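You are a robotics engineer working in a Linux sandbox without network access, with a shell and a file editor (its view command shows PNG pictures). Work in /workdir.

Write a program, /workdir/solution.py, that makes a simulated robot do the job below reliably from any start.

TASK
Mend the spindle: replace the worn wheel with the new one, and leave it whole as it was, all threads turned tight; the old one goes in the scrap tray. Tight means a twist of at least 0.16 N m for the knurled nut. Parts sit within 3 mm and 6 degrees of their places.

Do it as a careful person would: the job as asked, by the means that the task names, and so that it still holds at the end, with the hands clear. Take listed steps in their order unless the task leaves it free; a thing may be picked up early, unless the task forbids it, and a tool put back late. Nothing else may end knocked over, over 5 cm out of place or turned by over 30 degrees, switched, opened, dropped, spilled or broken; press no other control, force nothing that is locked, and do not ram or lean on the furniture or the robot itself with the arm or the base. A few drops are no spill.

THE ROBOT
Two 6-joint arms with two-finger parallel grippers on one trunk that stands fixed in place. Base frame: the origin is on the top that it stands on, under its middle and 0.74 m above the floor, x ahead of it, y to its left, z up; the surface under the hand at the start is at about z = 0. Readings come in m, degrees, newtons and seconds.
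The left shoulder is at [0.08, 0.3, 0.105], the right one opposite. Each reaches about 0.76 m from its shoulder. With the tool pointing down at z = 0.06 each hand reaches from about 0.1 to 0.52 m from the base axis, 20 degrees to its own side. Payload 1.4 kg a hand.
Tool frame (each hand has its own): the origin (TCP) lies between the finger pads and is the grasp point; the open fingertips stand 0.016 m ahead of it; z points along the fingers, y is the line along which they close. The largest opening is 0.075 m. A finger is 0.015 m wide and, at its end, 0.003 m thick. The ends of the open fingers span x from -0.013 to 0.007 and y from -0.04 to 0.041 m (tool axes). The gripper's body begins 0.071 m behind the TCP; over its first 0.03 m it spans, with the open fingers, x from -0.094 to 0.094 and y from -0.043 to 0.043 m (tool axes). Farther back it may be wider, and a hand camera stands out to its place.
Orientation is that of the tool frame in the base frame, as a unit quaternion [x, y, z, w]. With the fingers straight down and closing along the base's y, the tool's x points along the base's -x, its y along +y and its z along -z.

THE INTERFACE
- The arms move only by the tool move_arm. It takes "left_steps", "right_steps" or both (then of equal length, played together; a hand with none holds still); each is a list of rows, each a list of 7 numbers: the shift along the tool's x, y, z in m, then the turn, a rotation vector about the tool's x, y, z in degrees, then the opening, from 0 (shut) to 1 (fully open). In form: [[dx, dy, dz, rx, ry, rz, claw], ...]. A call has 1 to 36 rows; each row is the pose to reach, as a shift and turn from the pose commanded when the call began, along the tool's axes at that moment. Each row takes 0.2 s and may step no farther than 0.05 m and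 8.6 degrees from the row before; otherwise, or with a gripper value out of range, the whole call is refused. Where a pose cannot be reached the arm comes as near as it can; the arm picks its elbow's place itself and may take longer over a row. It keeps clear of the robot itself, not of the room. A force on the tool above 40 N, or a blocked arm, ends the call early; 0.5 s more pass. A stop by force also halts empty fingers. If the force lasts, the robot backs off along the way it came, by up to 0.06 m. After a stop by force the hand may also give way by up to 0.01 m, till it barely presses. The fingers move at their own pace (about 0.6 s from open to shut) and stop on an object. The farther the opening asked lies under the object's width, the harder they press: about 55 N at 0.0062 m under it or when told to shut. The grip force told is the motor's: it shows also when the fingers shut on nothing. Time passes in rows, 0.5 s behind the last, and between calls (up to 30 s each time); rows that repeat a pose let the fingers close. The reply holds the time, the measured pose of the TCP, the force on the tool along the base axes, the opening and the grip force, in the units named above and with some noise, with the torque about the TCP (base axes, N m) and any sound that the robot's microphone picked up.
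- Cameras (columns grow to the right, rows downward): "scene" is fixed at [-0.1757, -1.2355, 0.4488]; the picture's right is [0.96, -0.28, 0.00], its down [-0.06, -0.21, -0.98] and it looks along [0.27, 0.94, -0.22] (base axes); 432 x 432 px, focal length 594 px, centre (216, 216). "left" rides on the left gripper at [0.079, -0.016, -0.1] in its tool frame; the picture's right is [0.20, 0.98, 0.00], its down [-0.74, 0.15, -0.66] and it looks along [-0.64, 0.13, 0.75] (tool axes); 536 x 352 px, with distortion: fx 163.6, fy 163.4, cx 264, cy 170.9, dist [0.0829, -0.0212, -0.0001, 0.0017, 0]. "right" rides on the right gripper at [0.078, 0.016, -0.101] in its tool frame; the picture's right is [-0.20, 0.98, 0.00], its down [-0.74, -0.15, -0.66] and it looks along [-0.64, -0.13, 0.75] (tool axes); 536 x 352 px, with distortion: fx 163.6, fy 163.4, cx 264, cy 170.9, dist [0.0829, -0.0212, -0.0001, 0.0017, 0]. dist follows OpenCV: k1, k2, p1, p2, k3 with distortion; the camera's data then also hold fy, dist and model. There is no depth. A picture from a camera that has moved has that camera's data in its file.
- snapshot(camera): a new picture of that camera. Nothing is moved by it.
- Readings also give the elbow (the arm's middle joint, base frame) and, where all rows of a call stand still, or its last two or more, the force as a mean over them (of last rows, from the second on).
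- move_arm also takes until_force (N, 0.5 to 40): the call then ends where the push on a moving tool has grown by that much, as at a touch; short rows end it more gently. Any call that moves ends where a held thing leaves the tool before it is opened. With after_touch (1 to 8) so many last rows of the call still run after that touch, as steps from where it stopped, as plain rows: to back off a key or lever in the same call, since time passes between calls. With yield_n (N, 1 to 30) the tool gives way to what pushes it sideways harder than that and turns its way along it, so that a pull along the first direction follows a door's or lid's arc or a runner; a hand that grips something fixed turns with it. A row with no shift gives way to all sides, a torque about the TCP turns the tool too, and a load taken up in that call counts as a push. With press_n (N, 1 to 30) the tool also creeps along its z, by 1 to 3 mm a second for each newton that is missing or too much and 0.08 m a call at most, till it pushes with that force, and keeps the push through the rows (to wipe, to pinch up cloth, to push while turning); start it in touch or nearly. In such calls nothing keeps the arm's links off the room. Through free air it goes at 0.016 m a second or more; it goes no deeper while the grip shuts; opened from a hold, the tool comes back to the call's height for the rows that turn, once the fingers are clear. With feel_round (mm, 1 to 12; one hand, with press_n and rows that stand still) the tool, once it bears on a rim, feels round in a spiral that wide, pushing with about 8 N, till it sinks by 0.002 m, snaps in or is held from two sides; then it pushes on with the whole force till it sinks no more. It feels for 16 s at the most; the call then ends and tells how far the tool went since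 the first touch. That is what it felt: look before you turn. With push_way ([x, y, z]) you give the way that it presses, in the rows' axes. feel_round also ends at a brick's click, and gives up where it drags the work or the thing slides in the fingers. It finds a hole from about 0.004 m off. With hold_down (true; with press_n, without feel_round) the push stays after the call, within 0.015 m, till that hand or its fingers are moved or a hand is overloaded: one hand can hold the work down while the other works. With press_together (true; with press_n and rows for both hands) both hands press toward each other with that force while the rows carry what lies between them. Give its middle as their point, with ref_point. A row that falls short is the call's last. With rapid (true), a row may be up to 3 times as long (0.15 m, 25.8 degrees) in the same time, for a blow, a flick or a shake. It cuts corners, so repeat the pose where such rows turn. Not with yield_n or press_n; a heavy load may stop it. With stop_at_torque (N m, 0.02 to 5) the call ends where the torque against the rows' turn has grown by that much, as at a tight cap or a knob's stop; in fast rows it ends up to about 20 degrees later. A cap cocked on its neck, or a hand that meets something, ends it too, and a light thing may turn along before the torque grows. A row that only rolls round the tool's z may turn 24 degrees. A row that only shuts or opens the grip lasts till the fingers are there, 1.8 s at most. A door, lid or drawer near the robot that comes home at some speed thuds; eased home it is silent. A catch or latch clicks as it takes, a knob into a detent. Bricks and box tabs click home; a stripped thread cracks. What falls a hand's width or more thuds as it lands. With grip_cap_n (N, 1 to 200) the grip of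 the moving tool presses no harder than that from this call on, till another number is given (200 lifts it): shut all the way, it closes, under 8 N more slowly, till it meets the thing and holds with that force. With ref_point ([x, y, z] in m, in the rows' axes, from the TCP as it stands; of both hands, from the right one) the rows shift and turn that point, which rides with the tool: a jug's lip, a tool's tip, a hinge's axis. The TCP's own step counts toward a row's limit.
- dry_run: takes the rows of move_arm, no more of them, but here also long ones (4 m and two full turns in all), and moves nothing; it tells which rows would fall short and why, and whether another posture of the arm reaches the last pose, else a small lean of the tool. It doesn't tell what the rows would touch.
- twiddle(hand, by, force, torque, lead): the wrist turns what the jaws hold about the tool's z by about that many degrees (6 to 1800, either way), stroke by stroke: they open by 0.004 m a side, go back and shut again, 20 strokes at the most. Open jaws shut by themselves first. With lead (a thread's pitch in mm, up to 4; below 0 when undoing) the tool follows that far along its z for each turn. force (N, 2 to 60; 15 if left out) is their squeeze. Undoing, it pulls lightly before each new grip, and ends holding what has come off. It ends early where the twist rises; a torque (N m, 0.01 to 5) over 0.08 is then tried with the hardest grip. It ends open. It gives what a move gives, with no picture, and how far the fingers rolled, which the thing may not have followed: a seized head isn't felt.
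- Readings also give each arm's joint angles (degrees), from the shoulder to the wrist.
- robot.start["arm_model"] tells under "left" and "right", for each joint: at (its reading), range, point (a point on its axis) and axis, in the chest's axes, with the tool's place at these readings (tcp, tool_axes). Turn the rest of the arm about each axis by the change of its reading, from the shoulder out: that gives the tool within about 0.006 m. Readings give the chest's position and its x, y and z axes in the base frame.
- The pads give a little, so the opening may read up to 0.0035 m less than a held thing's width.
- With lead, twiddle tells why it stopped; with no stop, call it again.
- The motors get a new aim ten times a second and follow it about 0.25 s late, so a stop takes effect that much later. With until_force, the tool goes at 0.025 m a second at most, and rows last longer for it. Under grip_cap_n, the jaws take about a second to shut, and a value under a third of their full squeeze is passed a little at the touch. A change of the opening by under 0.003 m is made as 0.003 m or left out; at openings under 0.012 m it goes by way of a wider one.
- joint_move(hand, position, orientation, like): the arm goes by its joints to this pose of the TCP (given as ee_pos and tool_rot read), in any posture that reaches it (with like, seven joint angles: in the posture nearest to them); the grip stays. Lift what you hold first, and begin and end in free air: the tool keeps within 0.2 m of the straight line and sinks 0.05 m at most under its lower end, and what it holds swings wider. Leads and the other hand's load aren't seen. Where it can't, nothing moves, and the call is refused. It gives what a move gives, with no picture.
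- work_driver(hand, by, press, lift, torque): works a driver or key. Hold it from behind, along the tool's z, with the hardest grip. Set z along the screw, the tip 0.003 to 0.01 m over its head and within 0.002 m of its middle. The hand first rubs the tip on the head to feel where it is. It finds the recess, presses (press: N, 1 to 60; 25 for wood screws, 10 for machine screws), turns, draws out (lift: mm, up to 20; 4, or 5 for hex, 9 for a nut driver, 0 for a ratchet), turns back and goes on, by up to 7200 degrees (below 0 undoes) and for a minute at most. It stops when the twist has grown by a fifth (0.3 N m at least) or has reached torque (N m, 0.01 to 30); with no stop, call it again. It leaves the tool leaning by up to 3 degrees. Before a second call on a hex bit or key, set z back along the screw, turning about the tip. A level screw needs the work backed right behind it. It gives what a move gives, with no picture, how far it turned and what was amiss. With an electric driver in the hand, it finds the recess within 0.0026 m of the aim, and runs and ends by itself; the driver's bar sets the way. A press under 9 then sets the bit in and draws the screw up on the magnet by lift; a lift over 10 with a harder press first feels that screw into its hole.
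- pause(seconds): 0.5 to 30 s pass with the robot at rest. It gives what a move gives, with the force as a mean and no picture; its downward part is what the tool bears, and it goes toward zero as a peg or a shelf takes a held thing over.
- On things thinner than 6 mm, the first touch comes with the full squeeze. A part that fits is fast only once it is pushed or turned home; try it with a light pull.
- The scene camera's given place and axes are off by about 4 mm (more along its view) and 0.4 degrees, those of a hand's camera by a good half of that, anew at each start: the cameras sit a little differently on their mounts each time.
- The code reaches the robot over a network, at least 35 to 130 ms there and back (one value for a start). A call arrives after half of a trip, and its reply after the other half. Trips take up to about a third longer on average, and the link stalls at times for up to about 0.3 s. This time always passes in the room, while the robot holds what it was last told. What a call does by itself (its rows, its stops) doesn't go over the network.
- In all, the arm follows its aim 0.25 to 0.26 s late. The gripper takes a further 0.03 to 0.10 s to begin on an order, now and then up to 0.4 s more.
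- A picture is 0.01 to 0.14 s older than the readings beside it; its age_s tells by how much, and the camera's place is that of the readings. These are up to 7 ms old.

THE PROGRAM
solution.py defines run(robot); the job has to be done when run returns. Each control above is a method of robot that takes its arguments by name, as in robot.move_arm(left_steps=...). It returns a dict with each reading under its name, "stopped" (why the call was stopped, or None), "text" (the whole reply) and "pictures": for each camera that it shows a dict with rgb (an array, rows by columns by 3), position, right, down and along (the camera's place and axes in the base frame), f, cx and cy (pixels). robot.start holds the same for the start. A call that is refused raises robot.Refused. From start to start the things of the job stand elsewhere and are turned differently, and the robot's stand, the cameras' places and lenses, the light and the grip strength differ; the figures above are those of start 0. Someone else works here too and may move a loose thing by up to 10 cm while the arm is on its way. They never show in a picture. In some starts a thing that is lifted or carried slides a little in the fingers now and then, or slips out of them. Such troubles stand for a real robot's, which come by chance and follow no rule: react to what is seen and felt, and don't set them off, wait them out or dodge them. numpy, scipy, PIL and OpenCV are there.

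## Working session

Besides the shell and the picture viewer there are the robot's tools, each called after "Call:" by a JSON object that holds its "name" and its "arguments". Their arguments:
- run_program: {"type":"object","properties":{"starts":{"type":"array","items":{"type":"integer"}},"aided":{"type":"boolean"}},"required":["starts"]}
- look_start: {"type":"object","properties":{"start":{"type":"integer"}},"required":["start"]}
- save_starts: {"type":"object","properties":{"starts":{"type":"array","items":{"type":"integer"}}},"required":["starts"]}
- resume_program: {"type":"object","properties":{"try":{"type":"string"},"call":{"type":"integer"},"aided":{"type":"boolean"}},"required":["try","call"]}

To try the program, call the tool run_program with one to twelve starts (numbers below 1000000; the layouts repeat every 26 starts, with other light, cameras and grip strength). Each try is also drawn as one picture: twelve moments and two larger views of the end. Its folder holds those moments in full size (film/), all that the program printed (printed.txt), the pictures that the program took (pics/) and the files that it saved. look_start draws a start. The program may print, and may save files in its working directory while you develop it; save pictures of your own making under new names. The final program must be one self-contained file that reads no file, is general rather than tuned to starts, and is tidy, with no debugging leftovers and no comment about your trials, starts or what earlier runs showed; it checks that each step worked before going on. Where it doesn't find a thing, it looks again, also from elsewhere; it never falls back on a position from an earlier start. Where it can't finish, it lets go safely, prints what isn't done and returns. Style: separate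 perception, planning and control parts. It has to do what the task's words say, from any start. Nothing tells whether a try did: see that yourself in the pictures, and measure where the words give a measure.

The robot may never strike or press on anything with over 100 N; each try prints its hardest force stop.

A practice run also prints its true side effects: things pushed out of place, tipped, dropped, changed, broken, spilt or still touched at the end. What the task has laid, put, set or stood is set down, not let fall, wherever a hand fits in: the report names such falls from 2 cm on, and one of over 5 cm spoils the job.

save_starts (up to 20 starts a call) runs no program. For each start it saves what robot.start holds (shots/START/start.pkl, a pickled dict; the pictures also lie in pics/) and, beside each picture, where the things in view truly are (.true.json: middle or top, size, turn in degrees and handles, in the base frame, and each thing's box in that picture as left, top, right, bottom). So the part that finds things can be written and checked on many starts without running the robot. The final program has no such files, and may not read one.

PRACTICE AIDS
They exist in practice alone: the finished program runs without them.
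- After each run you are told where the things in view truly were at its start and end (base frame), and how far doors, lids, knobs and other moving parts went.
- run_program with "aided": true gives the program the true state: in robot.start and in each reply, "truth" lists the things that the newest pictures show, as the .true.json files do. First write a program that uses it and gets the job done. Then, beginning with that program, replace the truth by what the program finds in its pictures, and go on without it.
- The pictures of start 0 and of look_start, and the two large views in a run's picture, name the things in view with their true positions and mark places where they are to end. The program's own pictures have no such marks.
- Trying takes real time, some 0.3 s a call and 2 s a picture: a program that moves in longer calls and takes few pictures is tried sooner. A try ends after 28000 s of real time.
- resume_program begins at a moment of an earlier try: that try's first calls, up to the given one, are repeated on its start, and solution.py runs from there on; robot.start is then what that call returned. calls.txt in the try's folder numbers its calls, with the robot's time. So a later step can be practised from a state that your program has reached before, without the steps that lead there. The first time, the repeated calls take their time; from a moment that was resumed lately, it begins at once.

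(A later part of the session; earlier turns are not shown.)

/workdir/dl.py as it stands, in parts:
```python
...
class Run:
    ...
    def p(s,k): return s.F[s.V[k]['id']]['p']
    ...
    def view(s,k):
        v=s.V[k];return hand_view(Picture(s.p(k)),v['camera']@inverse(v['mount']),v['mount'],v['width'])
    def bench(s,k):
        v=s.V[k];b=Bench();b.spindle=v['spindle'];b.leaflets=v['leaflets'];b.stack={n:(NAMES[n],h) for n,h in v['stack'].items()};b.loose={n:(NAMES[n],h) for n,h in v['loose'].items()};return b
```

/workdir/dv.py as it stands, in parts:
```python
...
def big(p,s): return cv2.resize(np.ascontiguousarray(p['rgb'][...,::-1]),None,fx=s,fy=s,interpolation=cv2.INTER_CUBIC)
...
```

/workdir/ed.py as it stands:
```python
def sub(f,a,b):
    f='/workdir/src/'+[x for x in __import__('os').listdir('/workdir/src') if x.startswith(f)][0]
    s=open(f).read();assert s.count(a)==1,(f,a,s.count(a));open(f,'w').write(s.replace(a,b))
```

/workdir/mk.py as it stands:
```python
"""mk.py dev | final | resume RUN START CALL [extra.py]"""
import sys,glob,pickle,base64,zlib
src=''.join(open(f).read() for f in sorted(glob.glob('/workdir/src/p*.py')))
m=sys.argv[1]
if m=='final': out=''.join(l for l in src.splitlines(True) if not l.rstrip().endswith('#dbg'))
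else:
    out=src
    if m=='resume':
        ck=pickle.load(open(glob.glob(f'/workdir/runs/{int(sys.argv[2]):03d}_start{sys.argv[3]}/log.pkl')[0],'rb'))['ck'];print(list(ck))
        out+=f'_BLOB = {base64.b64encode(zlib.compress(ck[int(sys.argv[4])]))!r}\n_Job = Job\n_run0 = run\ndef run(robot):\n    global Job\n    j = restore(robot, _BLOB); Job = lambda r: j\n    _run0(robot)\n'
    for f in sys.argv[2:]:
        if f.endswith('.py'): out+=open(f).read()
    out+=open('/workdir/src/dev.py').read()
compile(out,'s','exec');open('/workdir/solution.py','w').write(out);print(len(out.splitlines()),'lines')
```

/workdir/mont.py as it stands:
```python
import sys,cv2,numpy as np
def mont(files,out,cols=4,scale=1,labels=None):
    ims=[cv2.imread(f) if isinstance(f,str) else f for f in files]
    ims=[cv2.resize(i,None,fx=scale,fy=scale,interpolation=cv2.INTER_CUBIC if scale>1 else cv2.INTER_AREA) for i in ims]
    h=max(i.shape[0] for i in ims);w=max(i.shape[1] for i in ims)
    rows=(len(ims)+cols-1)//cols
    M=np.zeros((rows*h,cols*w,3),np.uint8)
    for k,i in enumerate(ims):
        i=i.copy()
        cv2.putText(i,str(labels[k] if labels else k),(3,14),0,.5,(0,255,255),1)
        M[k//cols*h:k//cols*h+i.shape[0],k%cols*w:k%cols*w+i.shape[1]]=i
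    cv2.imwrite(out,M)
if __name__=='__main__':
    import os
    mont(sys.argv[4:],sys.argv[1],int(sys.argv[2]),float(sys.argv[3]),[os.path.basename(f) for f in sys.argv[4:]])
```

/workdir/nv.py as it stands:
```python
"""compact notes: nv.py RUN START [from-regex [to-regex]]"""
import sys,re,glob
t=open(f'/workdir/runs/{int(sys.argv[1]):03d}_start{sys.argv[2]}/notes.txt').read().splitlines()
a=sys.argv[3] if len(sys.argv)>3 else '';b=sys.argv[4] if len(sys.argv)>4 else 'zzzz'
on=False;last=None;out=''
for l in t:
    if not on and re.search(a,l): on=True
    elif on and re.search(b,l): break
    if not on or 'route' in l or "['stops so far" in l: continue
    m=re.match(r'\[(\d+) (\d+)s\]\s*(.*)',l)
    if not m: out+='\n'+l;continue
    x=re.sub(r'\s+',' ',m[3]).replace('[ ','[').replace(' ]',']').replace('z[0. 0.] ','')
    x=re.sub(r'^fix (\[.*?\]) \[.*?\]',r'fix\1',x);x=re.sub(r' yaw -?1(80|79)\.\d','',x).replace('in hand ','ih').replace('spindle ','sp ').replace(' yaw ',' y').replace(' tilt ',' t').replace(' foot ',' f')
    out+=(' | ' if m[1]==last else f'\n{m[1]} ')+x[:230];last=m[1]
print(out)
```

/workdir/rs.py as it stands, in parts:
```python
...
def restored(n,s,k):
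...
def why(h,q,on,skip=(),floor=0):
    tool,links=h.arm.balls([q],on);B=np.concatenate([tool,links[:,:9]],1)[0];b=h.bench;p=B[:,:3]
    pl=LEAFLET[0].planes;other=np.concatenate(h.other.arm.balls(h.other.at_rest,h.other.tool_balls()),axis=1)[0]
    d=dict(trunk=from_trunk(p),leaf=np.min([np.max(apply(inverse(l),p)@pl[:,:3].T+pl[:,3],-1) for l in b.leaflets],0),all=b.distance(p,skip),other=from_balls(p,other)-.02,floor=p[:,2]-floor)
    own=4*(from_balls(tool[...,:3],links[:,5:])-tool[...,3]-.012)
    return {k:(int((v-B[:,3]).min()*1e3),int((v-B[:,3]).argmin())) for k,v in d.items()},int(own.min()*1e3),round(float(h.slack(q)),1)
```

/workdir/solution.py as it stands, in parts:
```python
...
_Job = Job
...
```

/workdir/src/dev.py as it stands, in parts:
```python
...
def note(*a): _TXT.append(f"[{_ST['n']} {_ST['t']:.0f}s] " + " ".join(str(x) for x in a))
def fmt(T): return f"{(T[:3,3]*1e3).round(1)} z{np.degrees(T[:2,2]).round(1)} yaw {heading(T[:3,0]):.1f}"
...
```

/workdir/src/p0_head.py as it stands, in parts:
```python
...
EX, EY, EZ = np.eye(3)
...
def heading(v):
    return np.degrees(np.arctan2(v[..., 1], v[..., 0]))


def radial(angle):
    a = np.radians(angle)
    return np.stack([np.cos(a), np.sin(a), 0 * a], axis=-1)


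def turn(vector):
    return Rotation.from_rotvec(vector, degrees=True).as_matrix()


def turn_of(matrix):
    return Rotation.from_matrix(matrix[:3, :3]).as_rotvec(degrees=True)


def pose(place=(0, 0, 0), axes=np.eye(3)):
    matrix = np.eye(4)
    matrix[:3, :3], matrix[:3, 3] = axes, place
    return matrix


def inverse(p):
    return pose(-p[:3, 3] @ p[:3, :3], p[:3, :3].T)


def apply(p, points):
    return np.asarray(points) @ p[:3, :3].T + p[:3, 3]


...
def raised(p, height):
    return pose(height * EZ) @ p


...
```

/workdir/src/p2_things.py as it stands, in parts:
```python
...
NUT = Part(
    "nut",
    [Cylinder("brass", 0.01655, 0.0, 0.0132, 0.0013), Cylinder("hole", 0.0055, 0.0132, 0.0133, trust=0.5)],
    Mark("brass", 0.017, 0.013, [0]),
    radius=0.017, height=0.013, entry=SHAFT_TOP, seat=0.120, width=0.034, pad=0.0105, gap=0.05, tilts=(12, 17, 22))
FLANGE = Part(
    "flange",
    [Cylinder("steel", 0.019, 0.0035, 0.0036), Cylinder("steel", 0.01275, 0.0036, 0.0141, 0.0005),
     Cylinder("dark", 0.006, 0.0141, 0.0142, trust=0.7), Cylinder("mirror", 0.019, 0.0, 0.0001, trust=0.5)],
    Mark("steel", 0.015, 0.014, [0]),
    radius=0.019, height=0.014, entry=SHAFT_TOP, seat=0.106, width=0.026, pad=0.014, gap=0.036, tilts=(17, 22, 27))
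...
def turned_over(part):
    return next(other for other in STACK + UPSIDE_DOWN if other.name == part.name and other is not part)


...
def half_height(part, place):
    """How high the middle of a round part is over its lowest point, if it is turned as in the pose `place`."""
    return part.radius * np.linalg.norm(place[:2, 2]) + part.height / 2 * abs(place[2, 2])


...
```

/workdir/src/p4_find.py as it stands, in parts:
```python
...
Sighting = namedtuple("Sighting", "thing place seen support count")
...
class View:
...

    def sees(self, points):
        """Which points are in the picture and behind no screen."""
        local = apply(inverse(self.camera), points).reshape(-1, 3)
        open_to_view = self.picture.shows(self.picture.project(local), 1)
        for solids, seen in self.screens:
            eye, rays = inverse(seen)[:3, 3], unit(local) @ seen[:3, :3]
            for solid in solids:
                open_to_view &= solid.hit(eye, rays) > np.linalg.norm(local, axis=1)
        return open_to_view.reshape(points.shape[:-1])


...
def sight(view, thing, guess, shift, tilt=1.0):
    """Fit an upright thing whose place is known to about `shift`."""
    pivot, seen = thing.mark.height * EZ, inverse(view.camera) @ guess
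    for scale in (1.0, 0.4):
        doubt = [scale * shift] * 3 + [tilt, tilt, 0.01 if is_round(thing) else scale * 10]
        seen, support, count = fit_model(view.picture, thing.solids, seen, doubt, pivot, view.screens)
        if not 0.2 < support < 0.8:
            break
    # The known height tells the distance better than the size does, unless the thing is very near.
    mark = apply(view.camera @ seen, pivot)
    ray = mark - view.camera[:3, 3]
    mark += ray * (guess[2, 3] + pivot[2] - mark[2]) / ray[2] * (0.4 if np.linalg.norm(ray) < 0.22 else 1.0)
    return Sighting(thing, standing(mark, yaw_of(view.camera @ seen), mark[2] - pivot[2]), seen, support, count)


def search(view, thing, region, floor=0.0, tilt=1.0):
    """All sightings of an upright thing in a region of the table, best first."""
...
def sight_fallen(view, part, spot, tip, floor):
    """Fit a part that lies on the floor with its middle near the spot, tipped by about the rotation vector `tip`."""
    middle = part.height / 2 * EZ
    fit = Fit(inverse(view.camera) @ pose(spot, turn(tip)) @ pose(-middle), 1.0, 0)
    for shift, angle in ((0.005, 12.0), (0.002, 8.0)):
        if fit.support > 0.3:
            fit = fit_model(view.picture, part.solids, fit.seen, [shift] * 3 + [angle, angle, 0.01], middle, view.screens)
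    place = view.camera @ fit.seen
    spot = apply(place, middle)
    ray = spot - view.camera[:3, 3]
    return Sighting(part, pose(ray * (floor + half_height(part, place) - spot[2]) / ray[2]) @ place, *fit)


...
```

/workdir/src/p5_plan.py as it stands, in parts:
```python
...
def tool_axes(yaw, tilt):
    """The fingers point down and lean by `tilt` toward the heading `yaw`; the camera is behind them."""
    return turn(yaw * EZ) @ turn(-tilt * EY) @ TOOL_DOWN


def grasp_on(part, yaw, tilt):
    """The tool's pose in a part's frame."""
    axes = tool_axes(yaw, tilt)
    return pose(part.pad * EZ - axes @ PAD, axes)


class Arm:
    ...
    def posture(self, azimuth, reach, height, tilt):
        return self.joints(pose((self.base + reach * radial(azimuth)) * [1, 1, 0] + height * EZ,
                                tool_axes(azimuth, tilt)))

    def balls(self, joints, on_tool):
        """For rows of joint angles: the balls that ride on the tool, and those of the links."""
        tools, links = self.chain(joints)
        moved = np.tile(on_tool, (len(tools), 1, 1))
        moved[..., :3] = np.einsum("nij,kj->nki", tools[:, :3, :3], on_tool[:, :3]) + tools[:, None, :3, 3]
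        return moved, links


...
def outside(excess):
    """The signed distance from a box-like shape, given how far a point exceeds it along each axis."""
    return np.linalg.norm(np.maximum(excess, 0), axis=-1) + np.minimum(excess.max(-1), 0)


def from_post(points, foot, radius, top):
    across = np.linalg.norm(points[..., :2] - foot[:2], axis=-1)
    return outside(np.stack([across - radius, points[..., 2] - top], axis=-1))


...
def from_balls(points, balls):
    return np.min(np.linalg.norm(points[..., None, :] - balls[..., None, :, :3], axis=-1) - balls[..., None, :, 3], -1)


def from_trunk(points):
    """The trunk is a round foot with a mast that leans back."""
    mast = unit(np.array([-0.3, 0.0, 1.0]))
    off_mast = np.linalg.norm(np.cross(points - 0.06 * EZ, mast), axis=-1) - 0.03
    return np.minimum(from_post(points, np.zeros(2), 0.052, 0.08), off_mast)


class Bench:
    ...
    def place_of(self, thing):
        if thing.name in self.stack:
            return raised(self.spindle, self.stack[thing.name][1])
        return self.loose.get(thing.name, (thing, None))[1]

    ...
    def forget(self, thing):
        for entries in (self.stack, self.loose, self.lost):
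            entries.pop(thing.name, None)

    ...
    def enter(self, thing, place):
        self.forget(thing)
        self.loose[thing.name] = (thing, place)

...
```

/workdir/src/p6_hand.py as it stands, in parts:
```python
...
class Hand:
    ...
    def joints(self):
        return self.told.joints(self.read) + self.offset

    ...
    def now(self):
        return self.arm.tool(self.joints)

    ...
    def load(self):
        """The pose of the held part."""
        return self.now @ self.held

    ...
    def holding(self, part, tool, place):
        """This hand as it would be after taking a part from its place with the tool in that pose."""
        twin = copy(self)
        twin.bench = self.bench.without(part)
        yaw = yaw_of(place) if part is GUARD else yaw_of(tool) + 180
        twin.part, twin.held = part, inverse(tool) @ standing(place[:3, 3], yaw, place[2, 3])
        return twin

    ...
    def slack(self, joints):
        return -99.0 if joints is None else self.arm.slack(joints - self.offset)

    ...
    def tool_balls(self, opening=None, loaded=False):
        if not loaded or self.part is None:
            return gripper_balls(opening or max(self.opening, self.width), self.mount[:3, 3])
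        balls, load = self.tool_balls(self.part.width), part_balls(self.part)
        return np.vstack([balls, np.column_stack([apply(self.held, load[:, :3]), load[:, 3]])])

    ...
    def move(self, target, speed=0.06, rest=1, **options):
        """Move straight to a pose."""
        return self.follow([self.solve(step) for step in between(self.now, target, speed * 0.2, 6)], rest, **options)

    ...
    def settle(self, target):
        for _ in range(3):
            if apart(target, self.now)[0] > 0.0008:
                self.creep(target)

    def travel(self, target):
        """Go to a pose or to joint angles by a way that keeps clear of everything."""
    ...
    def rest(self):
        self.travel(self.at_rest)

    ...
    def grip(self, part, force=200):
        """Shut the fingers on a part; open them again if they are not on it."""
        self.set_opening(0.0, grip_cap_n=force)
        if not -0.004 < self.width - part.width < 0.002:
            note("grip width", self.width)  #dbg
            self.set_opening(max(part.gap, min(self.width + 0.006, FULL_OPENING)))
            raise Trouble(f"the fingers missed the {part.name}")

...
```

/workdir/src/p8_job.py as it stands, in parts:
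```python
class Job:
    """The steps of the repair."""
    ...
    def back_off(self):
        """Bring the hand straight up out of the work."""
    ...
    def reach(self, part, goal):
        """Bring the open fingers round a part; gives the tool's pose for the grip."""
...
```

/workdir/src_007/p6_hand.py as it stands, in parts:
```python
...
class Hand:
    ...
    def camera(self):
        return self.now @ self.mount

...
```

```bash
cd /workdir && python3 nv.py 17 47 "look at flange" | cut -c1-300 | head -40; head -3 runs/017_start47/calls.txt; tail -1 runs/017_start47/calls.txt
```

```text
53 look at flange [102.1 79.8 2.6] y99.6 [(0.77, 91), (0.45, 58)] T[0.1, 0.08] f0.0 y-48 t0 | STEP nut table
55 look at nut [304.8 -369.1 -0.3] y-19.8 [(1.0, 96)] T[0.315, -0.364] f0.0 y88 t180
57 look at nut [305. -369.5 -0.2] y-19.8 [(1.0, 118)] T[0.315, -0.364] f0.0 y88 t180
63 ih[(1.0, 85)] | took right 0.0326 [-6.8 -0.3 18.1] z[28.7 0.] T[0.316, -0.365] f0.033 y88 t180
65 ih[(0.82, 60)] | park [320.4 -374.1 14.] z[-52. 18.9] y-20.0 0
72 ROLLED 0.0333 [290.6 -361.9 22.2] z[39.7 -14.5] y159.9 [1.4, -1.3, 0.7] T[0.307, -0.359] f-0.007 y70 t90
75 look at nut [306.6 -378.2 5.5] y0.0 [(0.36, 27)] T[0.305, -0.365] f-0.006 y71 t90 | find nut [('[288.8 -369. 18.4] z[53.7 -18.7] y107.9', 0.95, 84, ''), ('[290.4 -366.3 18.3] z[37.6 -42.8] y44.0', 0.95, 81, '')] T[0.305, -0.365] f-0.006 y71 t90 | STEP nut table
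77 look at nut [301.8 -374.1 1.2] y107.9 [(0.27, 15)] T[0.305, -0.365] f-0.006 y71 t90 | find nut [('[288.7 -368.7 17.2] z[53.9 -19.3] y76.1', 1.0, 42, '')] T[0.305, -0.365] f-0.006 y71 t90 | DRAW right [299.6 -372.7 49.3] z[-13.9 5.1] y160.0 [-0.0378 0.0131 0.]
83 find nut [('[272.1 -362.5 0.4] y0.0', 1.0, 35, '')] T[0.282, -0.357] f0.0 y40 t0
85 look at nut [274.2 -363.1 -0.1] y0.0 [(0.96, 81)] T[0.282, -0.357] f0.0 y40 t0
87 look at nut [274.1 -362.9 -0.2] y0.0 [(0.96, 94)] T[0.282, -0.357] f0.0 y40 t0
91 ih[(0.96, 66)] | took right 0.0326 [1.9 0. 18.3] z[-11.9 0.] T[0.28, -0.355] f0.035 y40 t1
93 ih[(0.96, 66)] | park [310. -370. -0.] z[-0. 0.] y-20.0 0
99 down -0.008 [308.8 -368.6 -0.9] z[0.2 -0.] y-19.7 [-0.3, 0.0, 7.6]
103 look at nut [308.9 -368.4 -0.1] y-19.7 [(0.96, 83)] T[0.317, -0.362] f0.0 y40 t0
105 real 271
1 1.8 s move_arm
2 3.7 s move_arm
3 6.3 s move_arm
250 475.3 s move_arm
```

```bash
cd /workdir && cat > e.py <<'E'
from ed import sub
sub('p5','''        grasp = grasp_on(part._replace(pad=part.radius), 0, -35 if tilt > 0 else 45)
''','''        tipping = pose(axes=turn((tilt - (-37 if tilt > 0 else 47)) * EY))
        grasp = raised(tipping, half_height(part, tipping)) @ raised(grasp, -part.height / 2)
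''')
sub('p2','NUT._replace(upside_down=True),','NUT._replace(upside_down=True, pad=0.016),')
sub('p2','width=0.038, pad=0.012, gap=0.054','width=0.038, pad=0.014, gap=0.054')
sub('p8','0.026 * radial(heading(spot[:3, 2])), 0.009, grip_cap_n=4','0.026 * radial(heading(spot[:3, 2])), 0.012, grip_cap_n=2')
E
python3 e.py
cat > x_flip.py <<'E'
def _one(s):
    def safe(f, *a):
        try: f(*a)
        except Trouble as t: note("TR", t); s.back_off()
    for _ in range(2):
        note("TEST make flange UD")
        tool = s.reach(FLANGE, "rim"); h = s.hand; pl = s.bench.place_of(FLANGE); h.settle(tool); h.grip(FLANGE)
        h.held = h.holding(FLANGE, tool, pl).held; h.part = FLANGE; s.bench.forget(FLANGE); h.move(raised(h.now, .04))
        safe(s.turn_over)
        note("TEST right it")
        safe(s.bring, FLANGE, "table")
        note("TEST nut")
        s.bench.enter(turned_over(NUT), s.bench.place_of(NUT))
        safe(s.bring, NUT, "table")
_Job.mend = _one
E
python3 mk.py resume 17 47 53 x_flip.py
```

```text
[0, 35, 53, 75]
2077 lines
```

Call:
{"name": "resume_program", "arguments": {"try": "017_start47", "call": 198, "aided": true}}

```text
start 47: the program ran to its end; ended at 420 s after 8 calls; force stops 0; side effects: none; picture: runs/018_start47/film.png
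truly, at the start (base frame, m): new wheel middle [0.178, -0.221, 0.016], turned 87.0 degrees; wheel flange middle [0.2, -0.07, 0.113], turned -90.0 degrees; wheel guard middle [0.2, -0.07, 0.117], turned -90.0 degrees; worn wheel middle [0.2, -0.07, 0.09], turned -90.0 degrees; scrap top [0.217, 0.181, 0.004], turned -119.0 degrees; leaflet middle [0.46, -0.167, 0.133], turned -74.0 degrees; scrap tray middle [0.217, 0.181, 0.015], turned -119.0 degrees; lid knob middle [0.15, 0.52, 0.01], turned -90.0 degrees; guide pillar middle [0.099, -0.595, 0.053], turned -90.0 degrees; die spring middle [0.245, -0.665, 0.015], turned -90.0 degrees; die bush middle [0.18, -0.65, 0.011], turned -90.0 degrees; guide pillar middle [0.051, -0.595, 0.053], turned -90.0 degrees; tumbler lid middle [0.22, 0.665, 0.011], turned -90.0 degrees; bowl nut middle [0.035, 0.52, 0.014], turned -90.0 degrees
truly, at the end (base frame, m): new wheel middle [0.178, -0.221, 0.016], turned 87.0 degrees; wheel flange middle [0.1, 0.08, 0.007], turned -48.0 degrees; wheel guard middle [0.247, -0.473, 0.053], turned 161.0 degrees; knurled nut middle [0.315, -0.364, 0.007], turned 88.0 degrees; worn wheel middle [0.2, -0.07, 0.09], turned -88.0 degrees; scrap top [0.217, 0.181, 0.004], turned -119.0 degrees; lid knob middle [0.15, 0.52, 0.01], turned -90.0 degrees; guide pillar middle [0.099, -0.595, 0.053], turned -90.0 degrees; bowl nut middle [0.035, 0.52, 0.014], turned -90.0 degrees; guide pillar middle [0.051, -0.595, 0.053], turned -90.0 degrees; punch middle [0.099, -0.64, 0.034], turned -90.0 degrees; thick washer middle [0.035, 0.585, 0.017], turned -90.0 degrees; die bush middle [0.18, -0.65, 0.011], turned -90.0 degrees; tumbler lid middle [0.22, 0.665, 0.011], turned -90.0 degrees; die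 spring middle [0.245, -0.665, 0.015], turned -90.0 degrees; coil spring middle [0.035, 0.63, 0.027], turned -90.0 degrees
Stopped: the fingers did not get round the flange.
Not done: flange to the table, worn wheel to the tray, new wheel to the spindle, flange to the spindle, nut to the spindle, guard to the spindle.
```

```bash
cd /workdir && python3 nv.py 18 47 | grep -E "TEST|ROLL|TR|find|DRAW|took|Err|look at flange" | cut -c1-260 | head -60
```

```text
0 TEST make flange UD
3 look at flange [100.5 69.8 5.2] y99.6 [(0.98, 120), (0.29, 19)] T[0.1, 0.08] f0.0 y-48 t0
5 look at flange [100.5 70.2 5.1] y99.6 [(0.96, 120), (0.51, 26)] T[0.1, 0.08] f0.0 y-48 t0
6 EXTRA ["left hand out of reach, approached as far as the arm can: row 2 (row 2: the arm would meet the robot's body; short by 0.004 m and 0.0 degrees)"] | STOP left None 0.0264 0.6
```

```bash
cd /workdir && cat > f2.py <<'E'
from rs import *
j=restored(17,47,2);L=log(18,47)['log'];h=j.hands[0]
for k in (4,6):
    h.reply=L[k]['r'];print(fmt(h.read),h.joints.round(),why(h,h.joints,h.tool_balls(.036),['flange'],-.03))
    t,l=h.told.balls([h.told.joints(h.read)],h.tool_balls(.036));B=np.concatenate([t,l],1)[0];g=from_trunk(B[:,:3])-B[:,3];print(g.min(),g.argmin(),B[g.argmin()])
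E
OMP_NUM_THREADS=1 python3 f2.py; grep -l "robot's body" runs/*/notes.txt
```

```text
[96.5 77.  59.7] z[ 10.5 -35.4] yaw 109.3 [-84. -37. 151.  28.   9. -12.] ({'trunk': (42, 4), 'leaf': (173, 1), 'all': (42, 4), 'other': (260, 16), 'floor': (79, 1)}, 54, 23.8)
0.04031520217184846 4 [0.079  0.0617 0.0836 0.008 ]
[96.7 75.6 47.2] z[ 10.6 -35.9] yaw 109.5 [-85. -37. 154.  24.   9. -12.] ({'trunk': (38, 10), 'leaf': (167, 1), 'all': (38, 10), 'other': (262, 16), 'floor': (67, 1)}, 73, 20.8)
0.03670851889668841 10 [0.0728 0.0633 0.1043 0.014 ]
runs/007_start1/notes.txt
runs/018_start47/notes.txt
```

```bash
cd /workdir && grep "robot's body" runs/007_start1/notes.txt | cut -c1-200 | head -3; cat > x_dry.py <<'E'
def run(robot):
    j = Job(robot); g = np.random.default_rng(0); out = []
    for h in j.hands: h.move(pose(h.now[:3, 3] * [1, 1, 0] + [-0.02, 0, 0.22], tool_axes(h.joints[0], 25)), 0.15)
    for h in j.hands: h.rest()
    for h in j.hands[:1]:
      for az in (-90, -60, 0, 60, 90):
        h.travel(h.arm.posture(az, 0.2, 0.25, 25))
        for tilt, dy, z in ((40, 0, .02), (30, 0, .02), (20, 0, .02), (10, 0, .02), (30, 0, .06), (30, 50, .02), (30, -50, .02), (-20, 90, .02)):
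            rs = np.arange(0.26 if az != -90 else .235, 0.10, -0.005)[:34]
            P = [pose((h.told.base + r * radial(az)) * [1, 1, 0] + z * EZ, tool_axes(az + dy, tilt)) for r in rs]
            rows = [[*w[:3, 3].tolist(), *turn_of(w).tolist(), 0.6] for w in (inverse(h.aim) @ p for p in P)]
            r = robot.dry_run(**{h.side + "_steps": rows}); out.append((az, tilt, dy, z, rs, P, r["text"]))
    import pickle; pickle.dump(out, open("dry.pkl", "wb"))
E
python3 mk.py dev x_dry.py
```

```text
[175 319s] EXTRA ["right hand out of reach, approached as far as the arm can: row 3 (row 3: the arm would meet the robot's body; short by 0.005 m and 0.0 degrees)"]
2068 lines
```

Call:
{"name": "run_program", "arguments": {"starts": [47], "aided": true}}

```text
start 47: the program ran to its end; ended at 30 s after 49 calls; force stops 0; side effects: none; picture: runs/019_start47/film.png
truly, at the start (base frame, m): new wheel middle [0.178, -0.221, 0.016], turned 87.0 degrees; wheel flange middle [0.2, -0.07, 0.113], turned -90.0 degrees; wheel guard middle [0.2, -0.07, 0.117], turned -90.0 degrees; worn wheel middle [0.2, -0.07, 0.09], turned -90.0 degrees; scrap top [0.217, 0.181, 0.004], turned -119.0 degrees; leaflet middle [0.46, -0.167, 0.133], turned -74.0 degrees; scrap tray middle [0.217, 0.181, 0.015], turned -119.0 degrees; lid knob middle [0.15, 0.52, 0.01], turned -90.0 degrees; guide pillar middle [0.099, -0.595, 0.053], turned -90.0 degrees; die spring middle [0.245, -0.665, 0.015], turned -90.0 degrees; die bush middle [0.18, -0.65, 0.011], turned -90.0 degrees; guide pillar middle [0.051, -0.595, 0.053], turned -90.0 degrees; tumbler lid middle [0.22, 0.665, 0.011], turned -90.0 degrees; bowl nut middle [0.035, 0.52, 0.014], turned -90.0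 degrees
truly, at the end (base frame, m): new wheel middle [0.178, -0.221, 0.016], turned 87.0 degrees; wheel flange middle [0.2, -0.07, 0.113], turned -90.0 degrees; wheel guard middle [0.2, -0.07, 0.117], turned -90.0 degrees; worn wheel middle [0.2, -0.07, 0.09], turned -90.0 degrees; scrap top [0.217, 0.181, 0.004], turned -119.0 degrees; bowl nut middle [0.035, 0.52, 0.014], turned -90.0 degrees; thick washer middle [0.035, 0.585, 0.017], turned -90.0 degrees; lid knob middle [0.15, 0.52, 0.01], turned -90.0 degrees; coil spring middle [0.035, 0.63, 0.027], turned -90.0 degrees; guide pillar middle [0.099, -0.595, 0.053], turned -90.0 degrees; spring board middle [0.035, 0.625, 0.01], turned -90.0 degrees; guide pillar middle [0.051, -0.595, 0.053], turned -90.0 degrees; punch middle [0.099, -0.64, 0.034], turned -90.0 degrees; die bush middle [0.18, -0.65, 0.011], turned -90.0 degrees; punch middle [0.051, -0.64, 0.034], turned -90.0 degrees; die spring middle [0.245, -0.665, 0.015], turned -90.0 degrees
```

```bash
cd /workdir && cat > f2.py <<'E'
from rs import *
import re
j=restored(17,47,2);h=j.hands[0]
D=pickle.load(open('runs/019_start47/dry.pkl','rb'));print(D[0][-1][:500])
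for az,t,dy,z,rs,P,txt in D:
    m=re.search(r"row (\d+)[^\n]*?(body|itself|limit|short)",txt)
    if not m: print(az,t,dy,z,'free');continue
    k=int(m[1])-1;q=h.told.joints(P[k]);T,l=h.told.balls([q],h.tool_balls(.045));B=np.concatenate([T,l[:,:9]],1)[0];g=from_trunk(B[:,:3])-B[:,3];p=from_post(B[:,:3],h.told.base,.042,.12)-B[:,3]
    print(az,t,dy,z,m[2],round(rs[k],3),'trunk',int(g.min()*1e3),g.argmin(),'post',int(p.min()*1e3),p.argmin(),'own',int((from_balls(T[...,:3],l[:,5:])-T[...,3]).min()*1e3),round(float(h.told.slack(q))))
E
OMP_NUM_THREADS=1 python3 f2.py
```

```text
left hand would fall short: row 1, 2, 3, 4, 5, 6, 7, 8, 9, 10, 11, 12, 13, 14, 15, 16, 17, 18, 19, 20, 21, 22, 23, 24, 25, 26, 27 (row 1: the arm would meet the robot's body; short by 0.024 m and 2.0 degrees; no clear posture reaches the last pose from here)
-90 40 0 0.02 body 0.235 trunk 0 10 post 41 23 own 39 17
-90 30 0 0.02 body 0.235 trunk -8 10 post 48 23 own 35 26
-90 20 0 0.02 body 0.235 trunk -16 10 post 58 23 own 40 30
-90 10 0 0.02 body 0.235 trunk -23 10 post 72 23 own 52 27
-90 30 0 0.06 body 0.205 trunk 28 4 post 18 23 own 0 30
-90 30 50 0.02 body 0.235 trunk -10 8 post 114 34 own 115 30
-90 30 -50 0.02 body 0.17 trunk 46 17 post 47 23 own 38 23
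-90 -20 90 0.02 body 0.235 trunk 10 23 post 117 34 own 127 27
-60 40 0 0.02 body 0.245 trunk 100 12 post 51 23 own 47 18
-60 30 0 0.02 body 0.22 trunk 101 14 post 33 23 own 21 24
-60 20 0 0.02 body 0.195 trunk 102 14 post 19 23 own 1 28
-60 10 0 0.02 body 0.18 trunk 101 14 post 18 23 own -1 30
-60 30 0 0.06 body 0.205 trunk 108 8 post 18 23 own 0 30
-60 30 50 0.02 body 0.125 trunk 118 12 post 23 13 own 9 19
-60 30 -50 0.02 body 0.16 trunk 109 16 post 41 23 own 32 22
-60 -20 90 0.02 body 0.13 trunk 120 23 post 41 9 own 27 28
0 40 0 0.02 body 0.185 trunk 228 34 post -7 23 own 4 11
0 30 0 0.02 body 0.2 trunk 228 32 post 14 23 own 4 21
0 20 0 0.02 body 0.195 trunk 234 32 post 19 23 own 1 28
0 10 0 0.02 body 0.18 trunk 241 34 post 18 23 own -1 30
0 30 0 0.06 body 0.205 trunk 228 32 post 18 23 own 0 30
0 30 50 0.02 body 0.125 trunk 153 23 post 23 13 own 9 19
0 30 -50 0.02 body 0.125 trunk 174 32 post 22 23 own 9 19
0 -20 90 0.02 body 0.12 trunk 220 32 post 31 9 own 18 26
60 40 0 0.02 body 0.215 trunk 112 32 post 22 23 own 23 14
60 30 0 0.02 body 0.2 trunk 137 32 post 14 23 own 4 21
60 20 0 0.02 body 0.195 trunk 178 32 post 19 23 own 1 28
60 10 0 0.02 body 0.18 trunk 209 32 post 18 23 own -1 30
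60 30 0 0.06 body 0.205 trunk 131 32 post 18 23 own 0 30
60 30 50 0.02 body 0.155 trunk 140 32 post 53 13 own 37 22
60 30 -50 0.02 body 0.12 trunk 95 32 post 18 12 own 5 19
60 -20 90 0.02 body 0.155 trunk 246 33 post 65 9 own 50 30
90 40 0 0.02 body 0.25 trunk 172 32 post 56 23 own 52 19
90 30 0 0.02 body 0.235 trunk 190 32 post 48 23 own 35 26
90 20 0 0.02 body 0.195 trunk 187 32 post 19 23 own 1 28
90 10 0 0.02 body 0.18 trunk 214 32 post 18 23 own -1 30
90 30 0 0.06 body 0.205 trunk 146 32 post 18 23 own 0 30
90 30 50 0.02 body 0.165 trunk 141 32 post 63 13 own 47 23
90 30 -50 0.02 body 0.165 trunk 174 32 post 44 23 own 35 23
90 -20 90 0.02 body 0.16 trunk 250 34 post 70 9 own 55 26
```

```bash
cd /workdir && cat > e.py <<'E'
from ed import sub
sub('p5','''class Bench:''','''def from_arm_foot(points, base):
    """An arm stands on a post and a flat plate."""
    plate = outside(np.abs(points - base * [1, 1, 0]) - [0.038, 0.105, 0.045])
    return np.minimum(from_post(points, base, 0.042, 0.12), plate)


class Bench:''')
sub('p5','[from_post(points, arm.base, 0.042, 0.12) for arm in self.arms]','[from_arm_foot(points, arm.base) for arm in self.arms]')
E
python3 e.py; python3 mk.py resume 17 47 53 x_flip.py
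```

```text
[0, 35, 53, 75]
2083 lines
```

Call:
{"name": "resume_program", "arguments": {"try": "017_start47", "call": 198, "aided": true}}

```text
start 47: the program ran to its end; ended at 426 s after 14 calls; force stops 0; side effects: none; picture: runs/020_start47/film.png
truly, at the start (base frame, m): new wheel middle [0.178, -0.221, 0.016], turned 87.0 degrees; wheel flange middle [0.2, -0.07, 0.113], turned -90.0 degrees; wheel guard middle [0.2, -0.07, 0.117], turned -90.0 degrees; worn wheel middle [0.2, -0.07, 0.09], turned -90.0 degrees; scrap top [0.217, 0.181, 0.004], turned -119.0 degrees; leaflet middle [0.46, -0.167, 0.133], turned -74.0 degrees; scrap tray middle [0.217, 0.181, 0.015], turned -119.0 degrees; lid knob middle [0.15, 0.52, 0.01], turned -90.0 degrees; guide pillar middle [0.099, -0.595, 0.053], turned -90.0 degrees; die spring middle [0.245, -0.665, 0.015], turned -90.0 degrees; die bush middle [0.18, -0.65, 0.011], turned -90.0 degrees; guide pillar middle [0.051, -0.595, 0.053], turned -90.0 degrees; tumbler lid middle [0.22, 0.665, 0.011], turned -90.0 degrees; bowl nut middle [0.035, 0.52, 0.014], turned -90.0 degrees
truly, at the end (base frame, m): new wheel middle [0.178, -0.221, 0.016], turned 87.0 degrees; wheel flange middle [0.095, 0.082, 0.007], turned -55.0 degrees; wheel guard middle [0.247, -0.473, 0.053], turned 161.0 degrees; knurled nut middle [0.315, -0.364, 0.007], turned 88.0 degrees; worn wheel middle [0.2, -0.07, 0.09], turned -88.0 degrees; scrap top [0.217, 0.181, 0.004], turned -119.0 degrees; lid knob middle [0.15, 0.52, 0.01], turned -90.0 degrees; guide pillar middle [0.099, -0.595, 0.053], turned -90.0 degrees; bowl nut middle [0.035, 0.52, 0.014], turned -90.0 degrees; guide pillar middle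 [0.051, -0.595, 0.053], turned -90.0 degrees; punch middle [0.099, -0.64, 0.034], turned -90.0 degrees; thick washer middle [0.035, 0.585, 0.017], turned -90.0 degrees; die bush middle [0.18, -0.65, 0.011], turned -90.0 degrees; tumbler lid middle [0.22, 0.665, 0.011], turned -90.0 degrees; die spring middle [0.245, -0.665, 0.015], turned -90.0 degrees; coil spring middle [0.035, 0.63, 0.027], turned -90.0 degrees
Stopped: the fingers missed the flange.
Not done: flange to the table, worn wheel to the tray, new wheel to the spindle, flange to the spindle, nut to the spindle, guard to the spindle.
```

```bash
cd /workdir && python3 nv.py 20 47 | grep -E "TEST|ROLL|TR|find|DRAW|took|Err|look at flange" | cut -c1-260 | head -60
```

```text
0 TEST make flange UD
3 look at flange [103.2 71.1 5.3] y99.6 [(0.91, 108), (0.3, 40)] T[0.1, 0.08] f0.0 y-48 t0
5 look at flange [104.8 71.5 5.5] y99.6 [(0.96, 119), (0.51, 27)] T[0.1, 0.08] f0.0 y-48 t0
7 look at flange [109.8 67.6 5.2] y99.6 [(0.91, 113), (0.32, 44)] T[0.1, 0.08] f0.0 y-48 t0
```

```bash
cd /workdir && python3 nv.py 20 47 | cut -c1-260 | head; OMP_NUM_THREADS=1 python3 - <<'E'
from dl import *
R=Run(20,47)
for e in R.L['log'][1:13]:
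    r=e['r']
    if 'left_ee_pos' in r: print(e['n'],r['left_ee_pos'],r['left_wrist_force'],r['left_width'],r['left_joint angles'],len(e['kw'].get('left_steps',[])))
cv2.imwrite('v/a.png',np.hstack([big(R.p(k),1) for k in (3,5,7)]))
E
```

```text
0 TEST make flange UD
3 look at flange [103.2 71.1 5.3] y99.6 [(0.91, 108), (0.3, 40)] T[0.1, 0.08] f0.0 y-48 t0
5 look at flange [104.8 71.5 5.5] y99.6 [(0.96, 119), (0.51, 27)] T[0.1, 0.08] f0.0 y-48 t0
7 look at flange [109.8 67.6 5.2] y99.6 [(0.91, 113), (0.32, 44)] T[0.1, 0.08] f0.0 y-48 t0
11 grip width 0.0
14 real 38
1 [0.205, 0.4414, 0.2262] [0.5, -0.3, -0.4] 0.001 [-45.9, -19.5, 0.0, 96.8, 81.8, 87.6, -1.6] 0
2 [0.0937, 0.0838, 0.0574] [0.5, -0.8, 1.3] 0.036 [95.4, -29.5, 0.0, 145.5, 38.2, 119.8, 47.6] 20
4 [0.0961, 0.0789, 0.0583] [-0.9, 0.2, -0.4] 0.036 [94.7, -28.1, 0.0, 144.6, 37.5, 119.5, 47.1] 5
6 [0.0977, 0.0757, 0.0235] [-0.6, 0.0, 0.8] 0.036 [94.1, -24.6, 0.0, 151.4, 26.4, 119.3, 46.5] 5
8 [0.1011, 0.073, 0.02] [-0.4, 0.3, 1.7] 0.036 [92.9, -23.6, 0.0, 151.7, 24.5, 118.7, 45.3] 3
9 [0.1022, 0.0723, 0.0195] [-0.2, -0.3, -0.1] 0.036 [92.5, -23.3, 0.0, 151.7, 24.1, 118.5, 44.9] 2
10 [0.1022, 0.0723, 0.0195] [-0.5, -0.1, 0.6] 0.036 [92.5, -23.3, 0.0, 151.7, 24.1, 118.5, 44.9] 2
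11 [0.1031, 0.0689, 0.0221] [0.9, -0.7, 0.3] 0.0 [92.4, -23.8, 0.0, 151.9, 23.1, 118.7, 44.4] 1
12 [0.1031, 0.0705, 0.0201] [-0.2, 0.3, 0.4] 0.036 [92.4, -23.3, 0.0, 151.8, 23.4, 118.7, 44.5] 1
```

View /workdir/v/a.png

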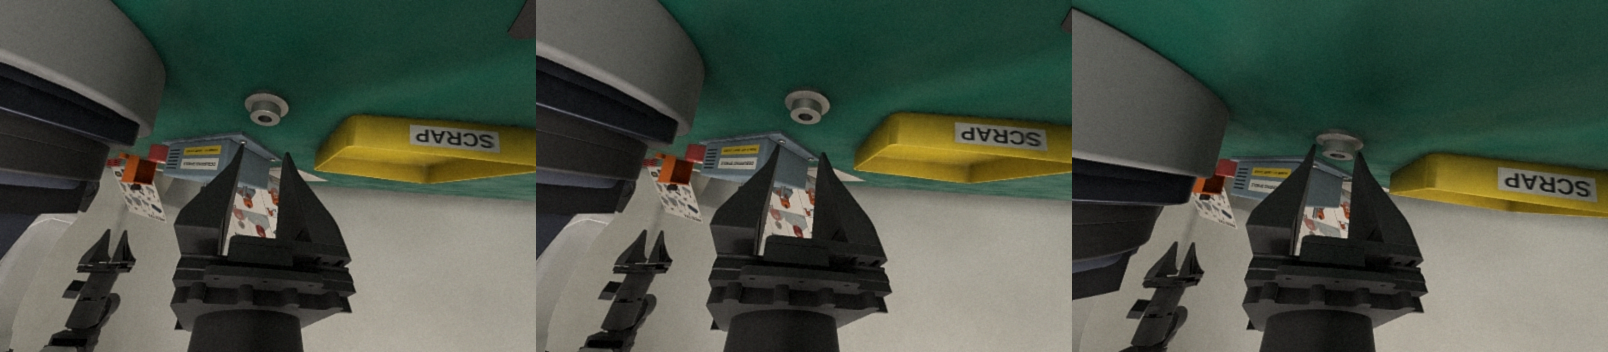

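```bash
cd /workdir && cat > e.py <<'E'
from ed import sub
sub('p4','''    # The known height tells the distance better than the size does, unless the thing is very near.
    mark = apply(view.camera @ seen, pivot)
    ray = mark - view.camera[:3, 3]
    mark += ray * (guess[2, 3] + pivot[2] - mark[2]) / ray[2] * (0.4 if np.linalg.norm(ray) < 0.22 else 1.0)
''','''    mark = apply(view.camera @ seen, pivot)
    mark += view.shift_to_height(mark, guess[2, 3] + pivot[2])
''')
sub('p4','''    spot = apply(place, middle)
    ray = spot - view.camera[:3, 3]
    return Sighting(part, pose(ray * (floor + half_height(part, place) - spot[2]) / ray[2]) @ place, *fit)
''','''    shift = view.shift_to_height(apply(place, middle), floor + half_height(part, place))
    return Sighting(part, pose(shift) @ place, *fit)
''')
sub('p4','''    def sees(self, points):''','''    def shift_to_height(self, point, height):
        """How a point that was placed by a thing's size should move along its ray, given its known height.

        The size counts more if the thing is near or the ray is flat.
        """
        ray = point - self.camera[:3, 3]
        by_size = 0.1 * np.linalg.norm(ray) * ray
        return by_size * by_size[2] * (height - point[2]) / (by_size[2] ** 2 + 0.0025 ** 2)

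    def sees(self, points):''')
E
python3 e.py; python3 mk.py resume 17 47 53 x_flip.py
```

```text
[0, 35, 53, 75]
2089 lines
```

Call:
{"name": "resume_program", "arguments": {"try": "017_start47", "call": 198, "aided": true}}

```text
start 47: the program ran to its end; ended at 758 s after 225 calls; force stops 0; side effects: none; picture: runs/021_start47/film.png
truly, at the start (base frame, m): new wheel middle [0.178, -0.221, 0.016], turned 87.0 degrees; wheel flange middle [0.2, -0.07, 0.113], turned -90.0 degrees; wheel guard middle [0.2, -0.07, 0.117], turned -90.0 degrees; worn wheel middle [0.2, -0.07, 0.09], turned -90.0 degrees; scrap top [0.217, 0.181, 0.004], turned -119.0 degrees; leaflet middle [0.46, -0.167, 0.133], turned -74.0 degrees; scrap tray middle [0.217, 0.181, 0.015], turned -119.0 degrees; lid knob middle [0.15, 0.52, 0.01], turned -90.0 degrees; guide pillar middle [0.099, -0.595, 0.053], turned -90.0 degrees; die spring middle [0.245, -0.665, 0.015], turned -90.0 degrees; die bush middle [0.18, -0.65, 0.011], turned -90.0 degrees; guide pillar middle [0.051, -0.595, 0.053], turned -90.0 degrees; tumbler lid middle [0.22, 0.665, 0.011], turned -90.0 degrees; bowl nut middle [0.035, 0.52, 0.014], turned -90.0 degrees
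truly, at the end (base frame, m): new wheel middle [0.178, -0.221, 0.016], turned 87.0 degrees; wheel flange middle [0.444, 0.276, 0.007], turned 45.0 degrees; wheel guard middle [0.247, -0.473, 0.053], turned 161.0 degrees; knurled nut middle [0.317, -0.363, 0.007], turned 26.0 degrees; worn wheel middle [0.2, -0.07, 0.09], turned -88.0 degrees; scrap top [0.217, 0.181, 0.004], turned -119.0 degrees; lid knob middle [0.15, 0.52, 0.01], turned -90.0 degrees; guide pillar middle [0.099, -0.595, 0.053], turned -90.0 degrees; bowl nut middle [0.035, 0.52, 0.014], turned -90.0 degrees; guide pillar middle [0.051, -0.595, 0.053], turned -90.0 degrees; thick washer middle [0.035, 0.585, 0.017], turned -90.0 degrees; punch middle [0.099, -0.64, 0.034], turned -90.0 degrees; die bush middle [0.18, -0.65, 0.011], turned -90.0 degrees; tumbler lid middle [0.22, 0.665, 0.011], turned -90.0 degrees; die spring middle [0.245, -0.665, 0.015], turned -90.0 degrees; coil spring middle [0.035, 0.63, 0.027], turned -90.0 degrees
Trouble: the fingers did not get round the flange.
Trouble: the fingers did not get round the flange.
Trouble: the fingers did not get round the flange.
Trouble: the fingers did not get round the flange.
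Trouble: the fingers did not get round the flange.
Trouble: the fingers did not get round the flange.
Trouble: the fingers did not get round the flange.
Trouble: the fingers did not get round the flange.
Trouble: the fingers did not get round the flange.
Trouble: the fingers did not get round the flange.
Trouble: the fingers did not get round the flange.
Trouble: the flange does not lie as it did.
Stopped: the flange does not lie as it did.
Not done: flange to the table, worn wheel to the tray, new wheel to the spindle, flange to the spindle, nut to the spindle, guard to the spindle.
```

```bash
cd /workdir && python3 nv.py 21 47 | grep -E "TEST|ROLL|TR|find|DRAW|took|Err|look at flange" | cut -c1-260 | head -60
```

```text
0 TEST make flange UD
3 look at flange [99.5 73.6 7.6] y99.6 [(0.93, 111), (0.51, 25)] T[0.1, 0.08] f0.0 y-48 t0
4 look at flange [99.4 73.6 7.8] y99.6 [(0.93, 111), (0.51, 26)] T[0.1, 0.08] f0.0 y-48 t0
6 look at flange [98.9 73.7 8.] y99.6 [(0.91, 106), (0.35, 44)] T[0.1, 0.08] f0.0 y-48 t0
20 ROLLED 0.0248 [441.3 250.8 27.5] z[-0. 39.] y89.1 [-1.5, 3.1, 3.1] T[0.442, 0.27] f-0.003 y-153 t83
23 look at flange [446.7 247.4 2.9] y-0.0 [(1.0, 88), (0.63, 76)] T[0.448, 0.25] f0.0 y123 t180 | TEST right it | STEP flange table
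25 look at flange [449.8 247.5 0.8] y-0.0 [(0.88, 74), (0.31, 35)] T[0.448, 0.25] f0.0 y123 t180
27 look at flange [464.8 244. -0.6] y0.0 [(0.87, 61), (0.3, 27)] T[0.448, 0.25] f0.0 y123 t180
30 look at flange [450.5 246.5 1.] y0.0 [(0.94, 90), (0.28, 31)] T[0.448, 0.25] f0.0 y123 t180
32 look at flange [450. 248.1 1.6] y0.0 [(0.87, 77), (0.35, 34)] T[0.448, 0.25] f0.0 y123 t180
34 look at flange [464.4 244.5 -0.9] y0.1 [(0.84, 61), (0.38, 31)] T[0.448, 0.25] f0.0 y123 t180
35 TROUBLE the fingers did not get round the flange | STEP flange table
37 look at flange [450.2 246.3 1.] y0.1 [(0.8, 81), (0.27, 32)] T[0.448, 0.25] f0.0 y123 t180
39 look at flange [449.6 248.4 1.8] y0.1 [(0.88, 76), (0.2, 22)] T[0.448, 0.25] f0.0 y123 t180
41 look at flange [463.3 244.6 -0.7] y0.1 [(0.85, 63), (0.34, 38)] T[0.448, 0.25] f0.0 y123 t180
44 look at flange [450.9 246.1 0.8] y0.1 [(0.86, 83), (0.32, 38)] T[0.448, 0.25] f0.0 y123 t180 | TROUBLE the fingers did not get round the flange
47 look at flange [450.2 248. 0.9] y0.1 [(0.9, 78), (0.3, 33)] T[0.448, 0.25] f0.0 y123 t180
49 look at flange [465.3 244.1 -0.2] y0.2 [(0.84, 61), (0.3, 25)] T[0.448, 0.25] f0.0 y123 t180
52 look at flange [451.7 246.5 0.5] y0.2 [(0.89, 87), (0.32, 40)] T[0.448, 0.25] f0.0 y123 t180
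54 look at flange [450.1 247.9 1.1] y0.2 [(0.86, 77), (0.37, 36)] T[0.448, 0.25] f0.0 y123 t180
56 look at flange [464.6 244.4 -0.6] y0.2 [(0.84, 61), (0.46, 37)] T[0.448, 0.25] f0.0 y123 t180
57 TROUBLE the fingers did not get round the flange | STEP flange table
59 look at flange [449.1 246.3 1.5] y0.2 [(0.74, 66), (0.27, 29)] T[0.448, 0.25] f0.0 y123 t180
61 look at flange [449.8 247. 1.5] y0.2 [(0.95, 84), (0.32, 37)] T[0.448, 0.25] f0.0 y123 t180
63 look at flange [464.3 244.5 -0.9] y0.3 [(0.84, 61), (0.33, 27)] T[0.448, 0.25] f0.0 y123 t180
66 look at flange [450.8 246.2 0.7] y0.3 [(0.84, 81), (0.29, 35)] T[0.448, 0.25] f0.0 y123 t180 | TROUBLE the fingers did not get round the flange
69 look at flange [450.5 247.9 0.9] y0.3 [(0.9, 80), (0.29, 33)] T[0.448, 0.25] f0.0 y123 t180
71 look at flange [464.3 244.4 -0.7] y0.3 [(0.85, 62), (0.26, 22)] T[0.448, 0.25] f0.0 y123 t180
74 look at flange [451.3 246.5 0.3] y0.3 [(0.87, 82), (0.39, 40)] T[0.448, 0.25] f0.0 y123 t180
76 look at flange [449.9 248.1 1.4] y0.3 [(0.92, 83), (0.42, 41)] T[0.448, 0.25] f0.0 y123 t180
78 look at flange [464.2 244.5 -0.7] y0.4 [(0.82, 60), (0.43, 35)] T[0.448, 0.25] f0.0 y123 t180
79 TROUBLE the fingers did not get round the flange | STEP flange table
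81 look at flange [449.5 246.4 1.4] y0.4 [(0.81, 74), (0.38, 39)] T[0.448, 0.25] f0.0 y123 t180
83 look at flange [449.9 248. 1.3] y0.4 [(0.87, 79), (0.28, 29)] T[0.448, 0.25] f0.0 y123 t180
85 look at flange [465. 244.4 -1.] y0.4 [(0.82, 60), (0.35, 40)] T[0.448, 0.25] f0.0 y123 t180
88 look at flange [451.1 246.1 0.7] y0.4 [(0.81, 78), (0.36, 38)] T[0.448, 0.25] f0.0 y123 t180 | TROUBLE the fingers did not get round the flange
91 look at flange [449.3 248. 1.5] y0.4 [(0.87, 74), (0.29, 32)] T[0.448, 0.25] f0.0 y123 t180
93 look at flange [464.9 244.4 -0.9] y0.5 [(0.83, 60), (0.36, 41)] T[0.448, 0.25] f0.0 y123 t180
96 look at flange [450.7 246.3 1.] y0.5 [(0.86, 82), (0.36, 38)] T[0.448, 0.25] f0.0 y123 t180
98 look at flange [450.6 247.6 1.2] y0.5 [(0.93, 83), (0.2, 22)] T[0.448, 0.25] f0.0 y123 t180
100 look at flange [466.5 243.6 -0.7] y0.5 [(0.82, 59), (0.31, 28)] T[0.448, 0.25] f0.0 y123 t180
101 TROUBLE the fingers did not get round the flange | STEP flange table
103 look at flange [449.7 245.9 1.8] y0.5 [(0.76, 73), (0.28, 32)] T[0.448, 0.25] f0.0 y123 t180
105 look at flange [449.9 248.2 1.3] y0.5 [(0.89, 81), (0.37, 35)] T[0.448, 0.25] f0.0 y123 t180
107 look at flange [464.8 244.2 -0.6] y0.6 [(0.84, 61), (0.31, 36)] T[0.448, 0.25] f0.0 y123 t180
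110 look at flange [451.2 246.1 0.2] y0.6 [(0.85, 77), (0.3, 35)] T[0.448, 0.25] f0.0 y123 t180 | TROUBLE the fingers did not get round the flange
113 look at flange [449.4 248.3 1.6] y0.6 [(0.87, 75), (0.28, 28)] T[0.448, 0.25] f0.0 y123 t180
115 look at flange [464. 244.3 -0.7] y0.6 [(0.87, 61), (0.54, 54)] T[0.448, 0.25] f0.0 y123 t180
118 look at flange [449.9 246.7 1.4] y0.6 [(0.82, 77), (0.25, 28)] T[0.448, 0.25] f0.0 y123 t180
120 look at flange [450.1 248.1 1.3] y0.6 [(0.87, 77), (0.3, 34)] T[0.448, 0.25] f0.0 y123 t180
122 look at flange [464.7 244.3 -0.9] y0.7 [(0.87, 61), (0.28, 25)] T[0.448, 0.25] f0.0 y123 t180
123 TROUBLE the fingers did not get round the flange | STEP flange table
125 look at flange [451.8 246.4 0.2] y0.7 [(0.87, 80), (0.31, 37)] T[0.448, 0.25] f0.0 y123 t180
127 look at flange [449.8 248. 1.3] y0.7 [(0.83, 78), (0.3, 33)] T[0.448, 0.25] f0.0 y123 t180
129 look at flange [465.3 244.3 -0.9] y0.7 [(0.89, 62), (0.53, 52)] T[0.448, 0.25] f0.0 y123 t180
132 look at flange [450.9 246.2 0.7] y0.7 [(0.87, 86), (0.39, 41)] T[0.448, 0.25] f0.0 y123 t180 | TROUBLE the fingers did not get round the flange
135 look at flange [450.1 248.2 1.4] y0.7 [(0.93, 82), (0.3, 34)] T[0.448, 0.25] f0.0 y123 t180
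137 look at flange [463.7 244.6 -0.5] y0.8 [(0.84, 62), (0.24, 30)] T[0.448, 0.25] f0.0 y123 t180
140 look at flange [450.2 246.1 1.] y0.8 [(0.86, 85), (0.3, 35)] T[0.448, 0.25] f0.0 y123 t180
142 look at flange [450.4 248.2 0.8] y0.8 [(0.9, 81), (0.33, 39)] T[0.448, 0.25] f0.0 y123 t180
```

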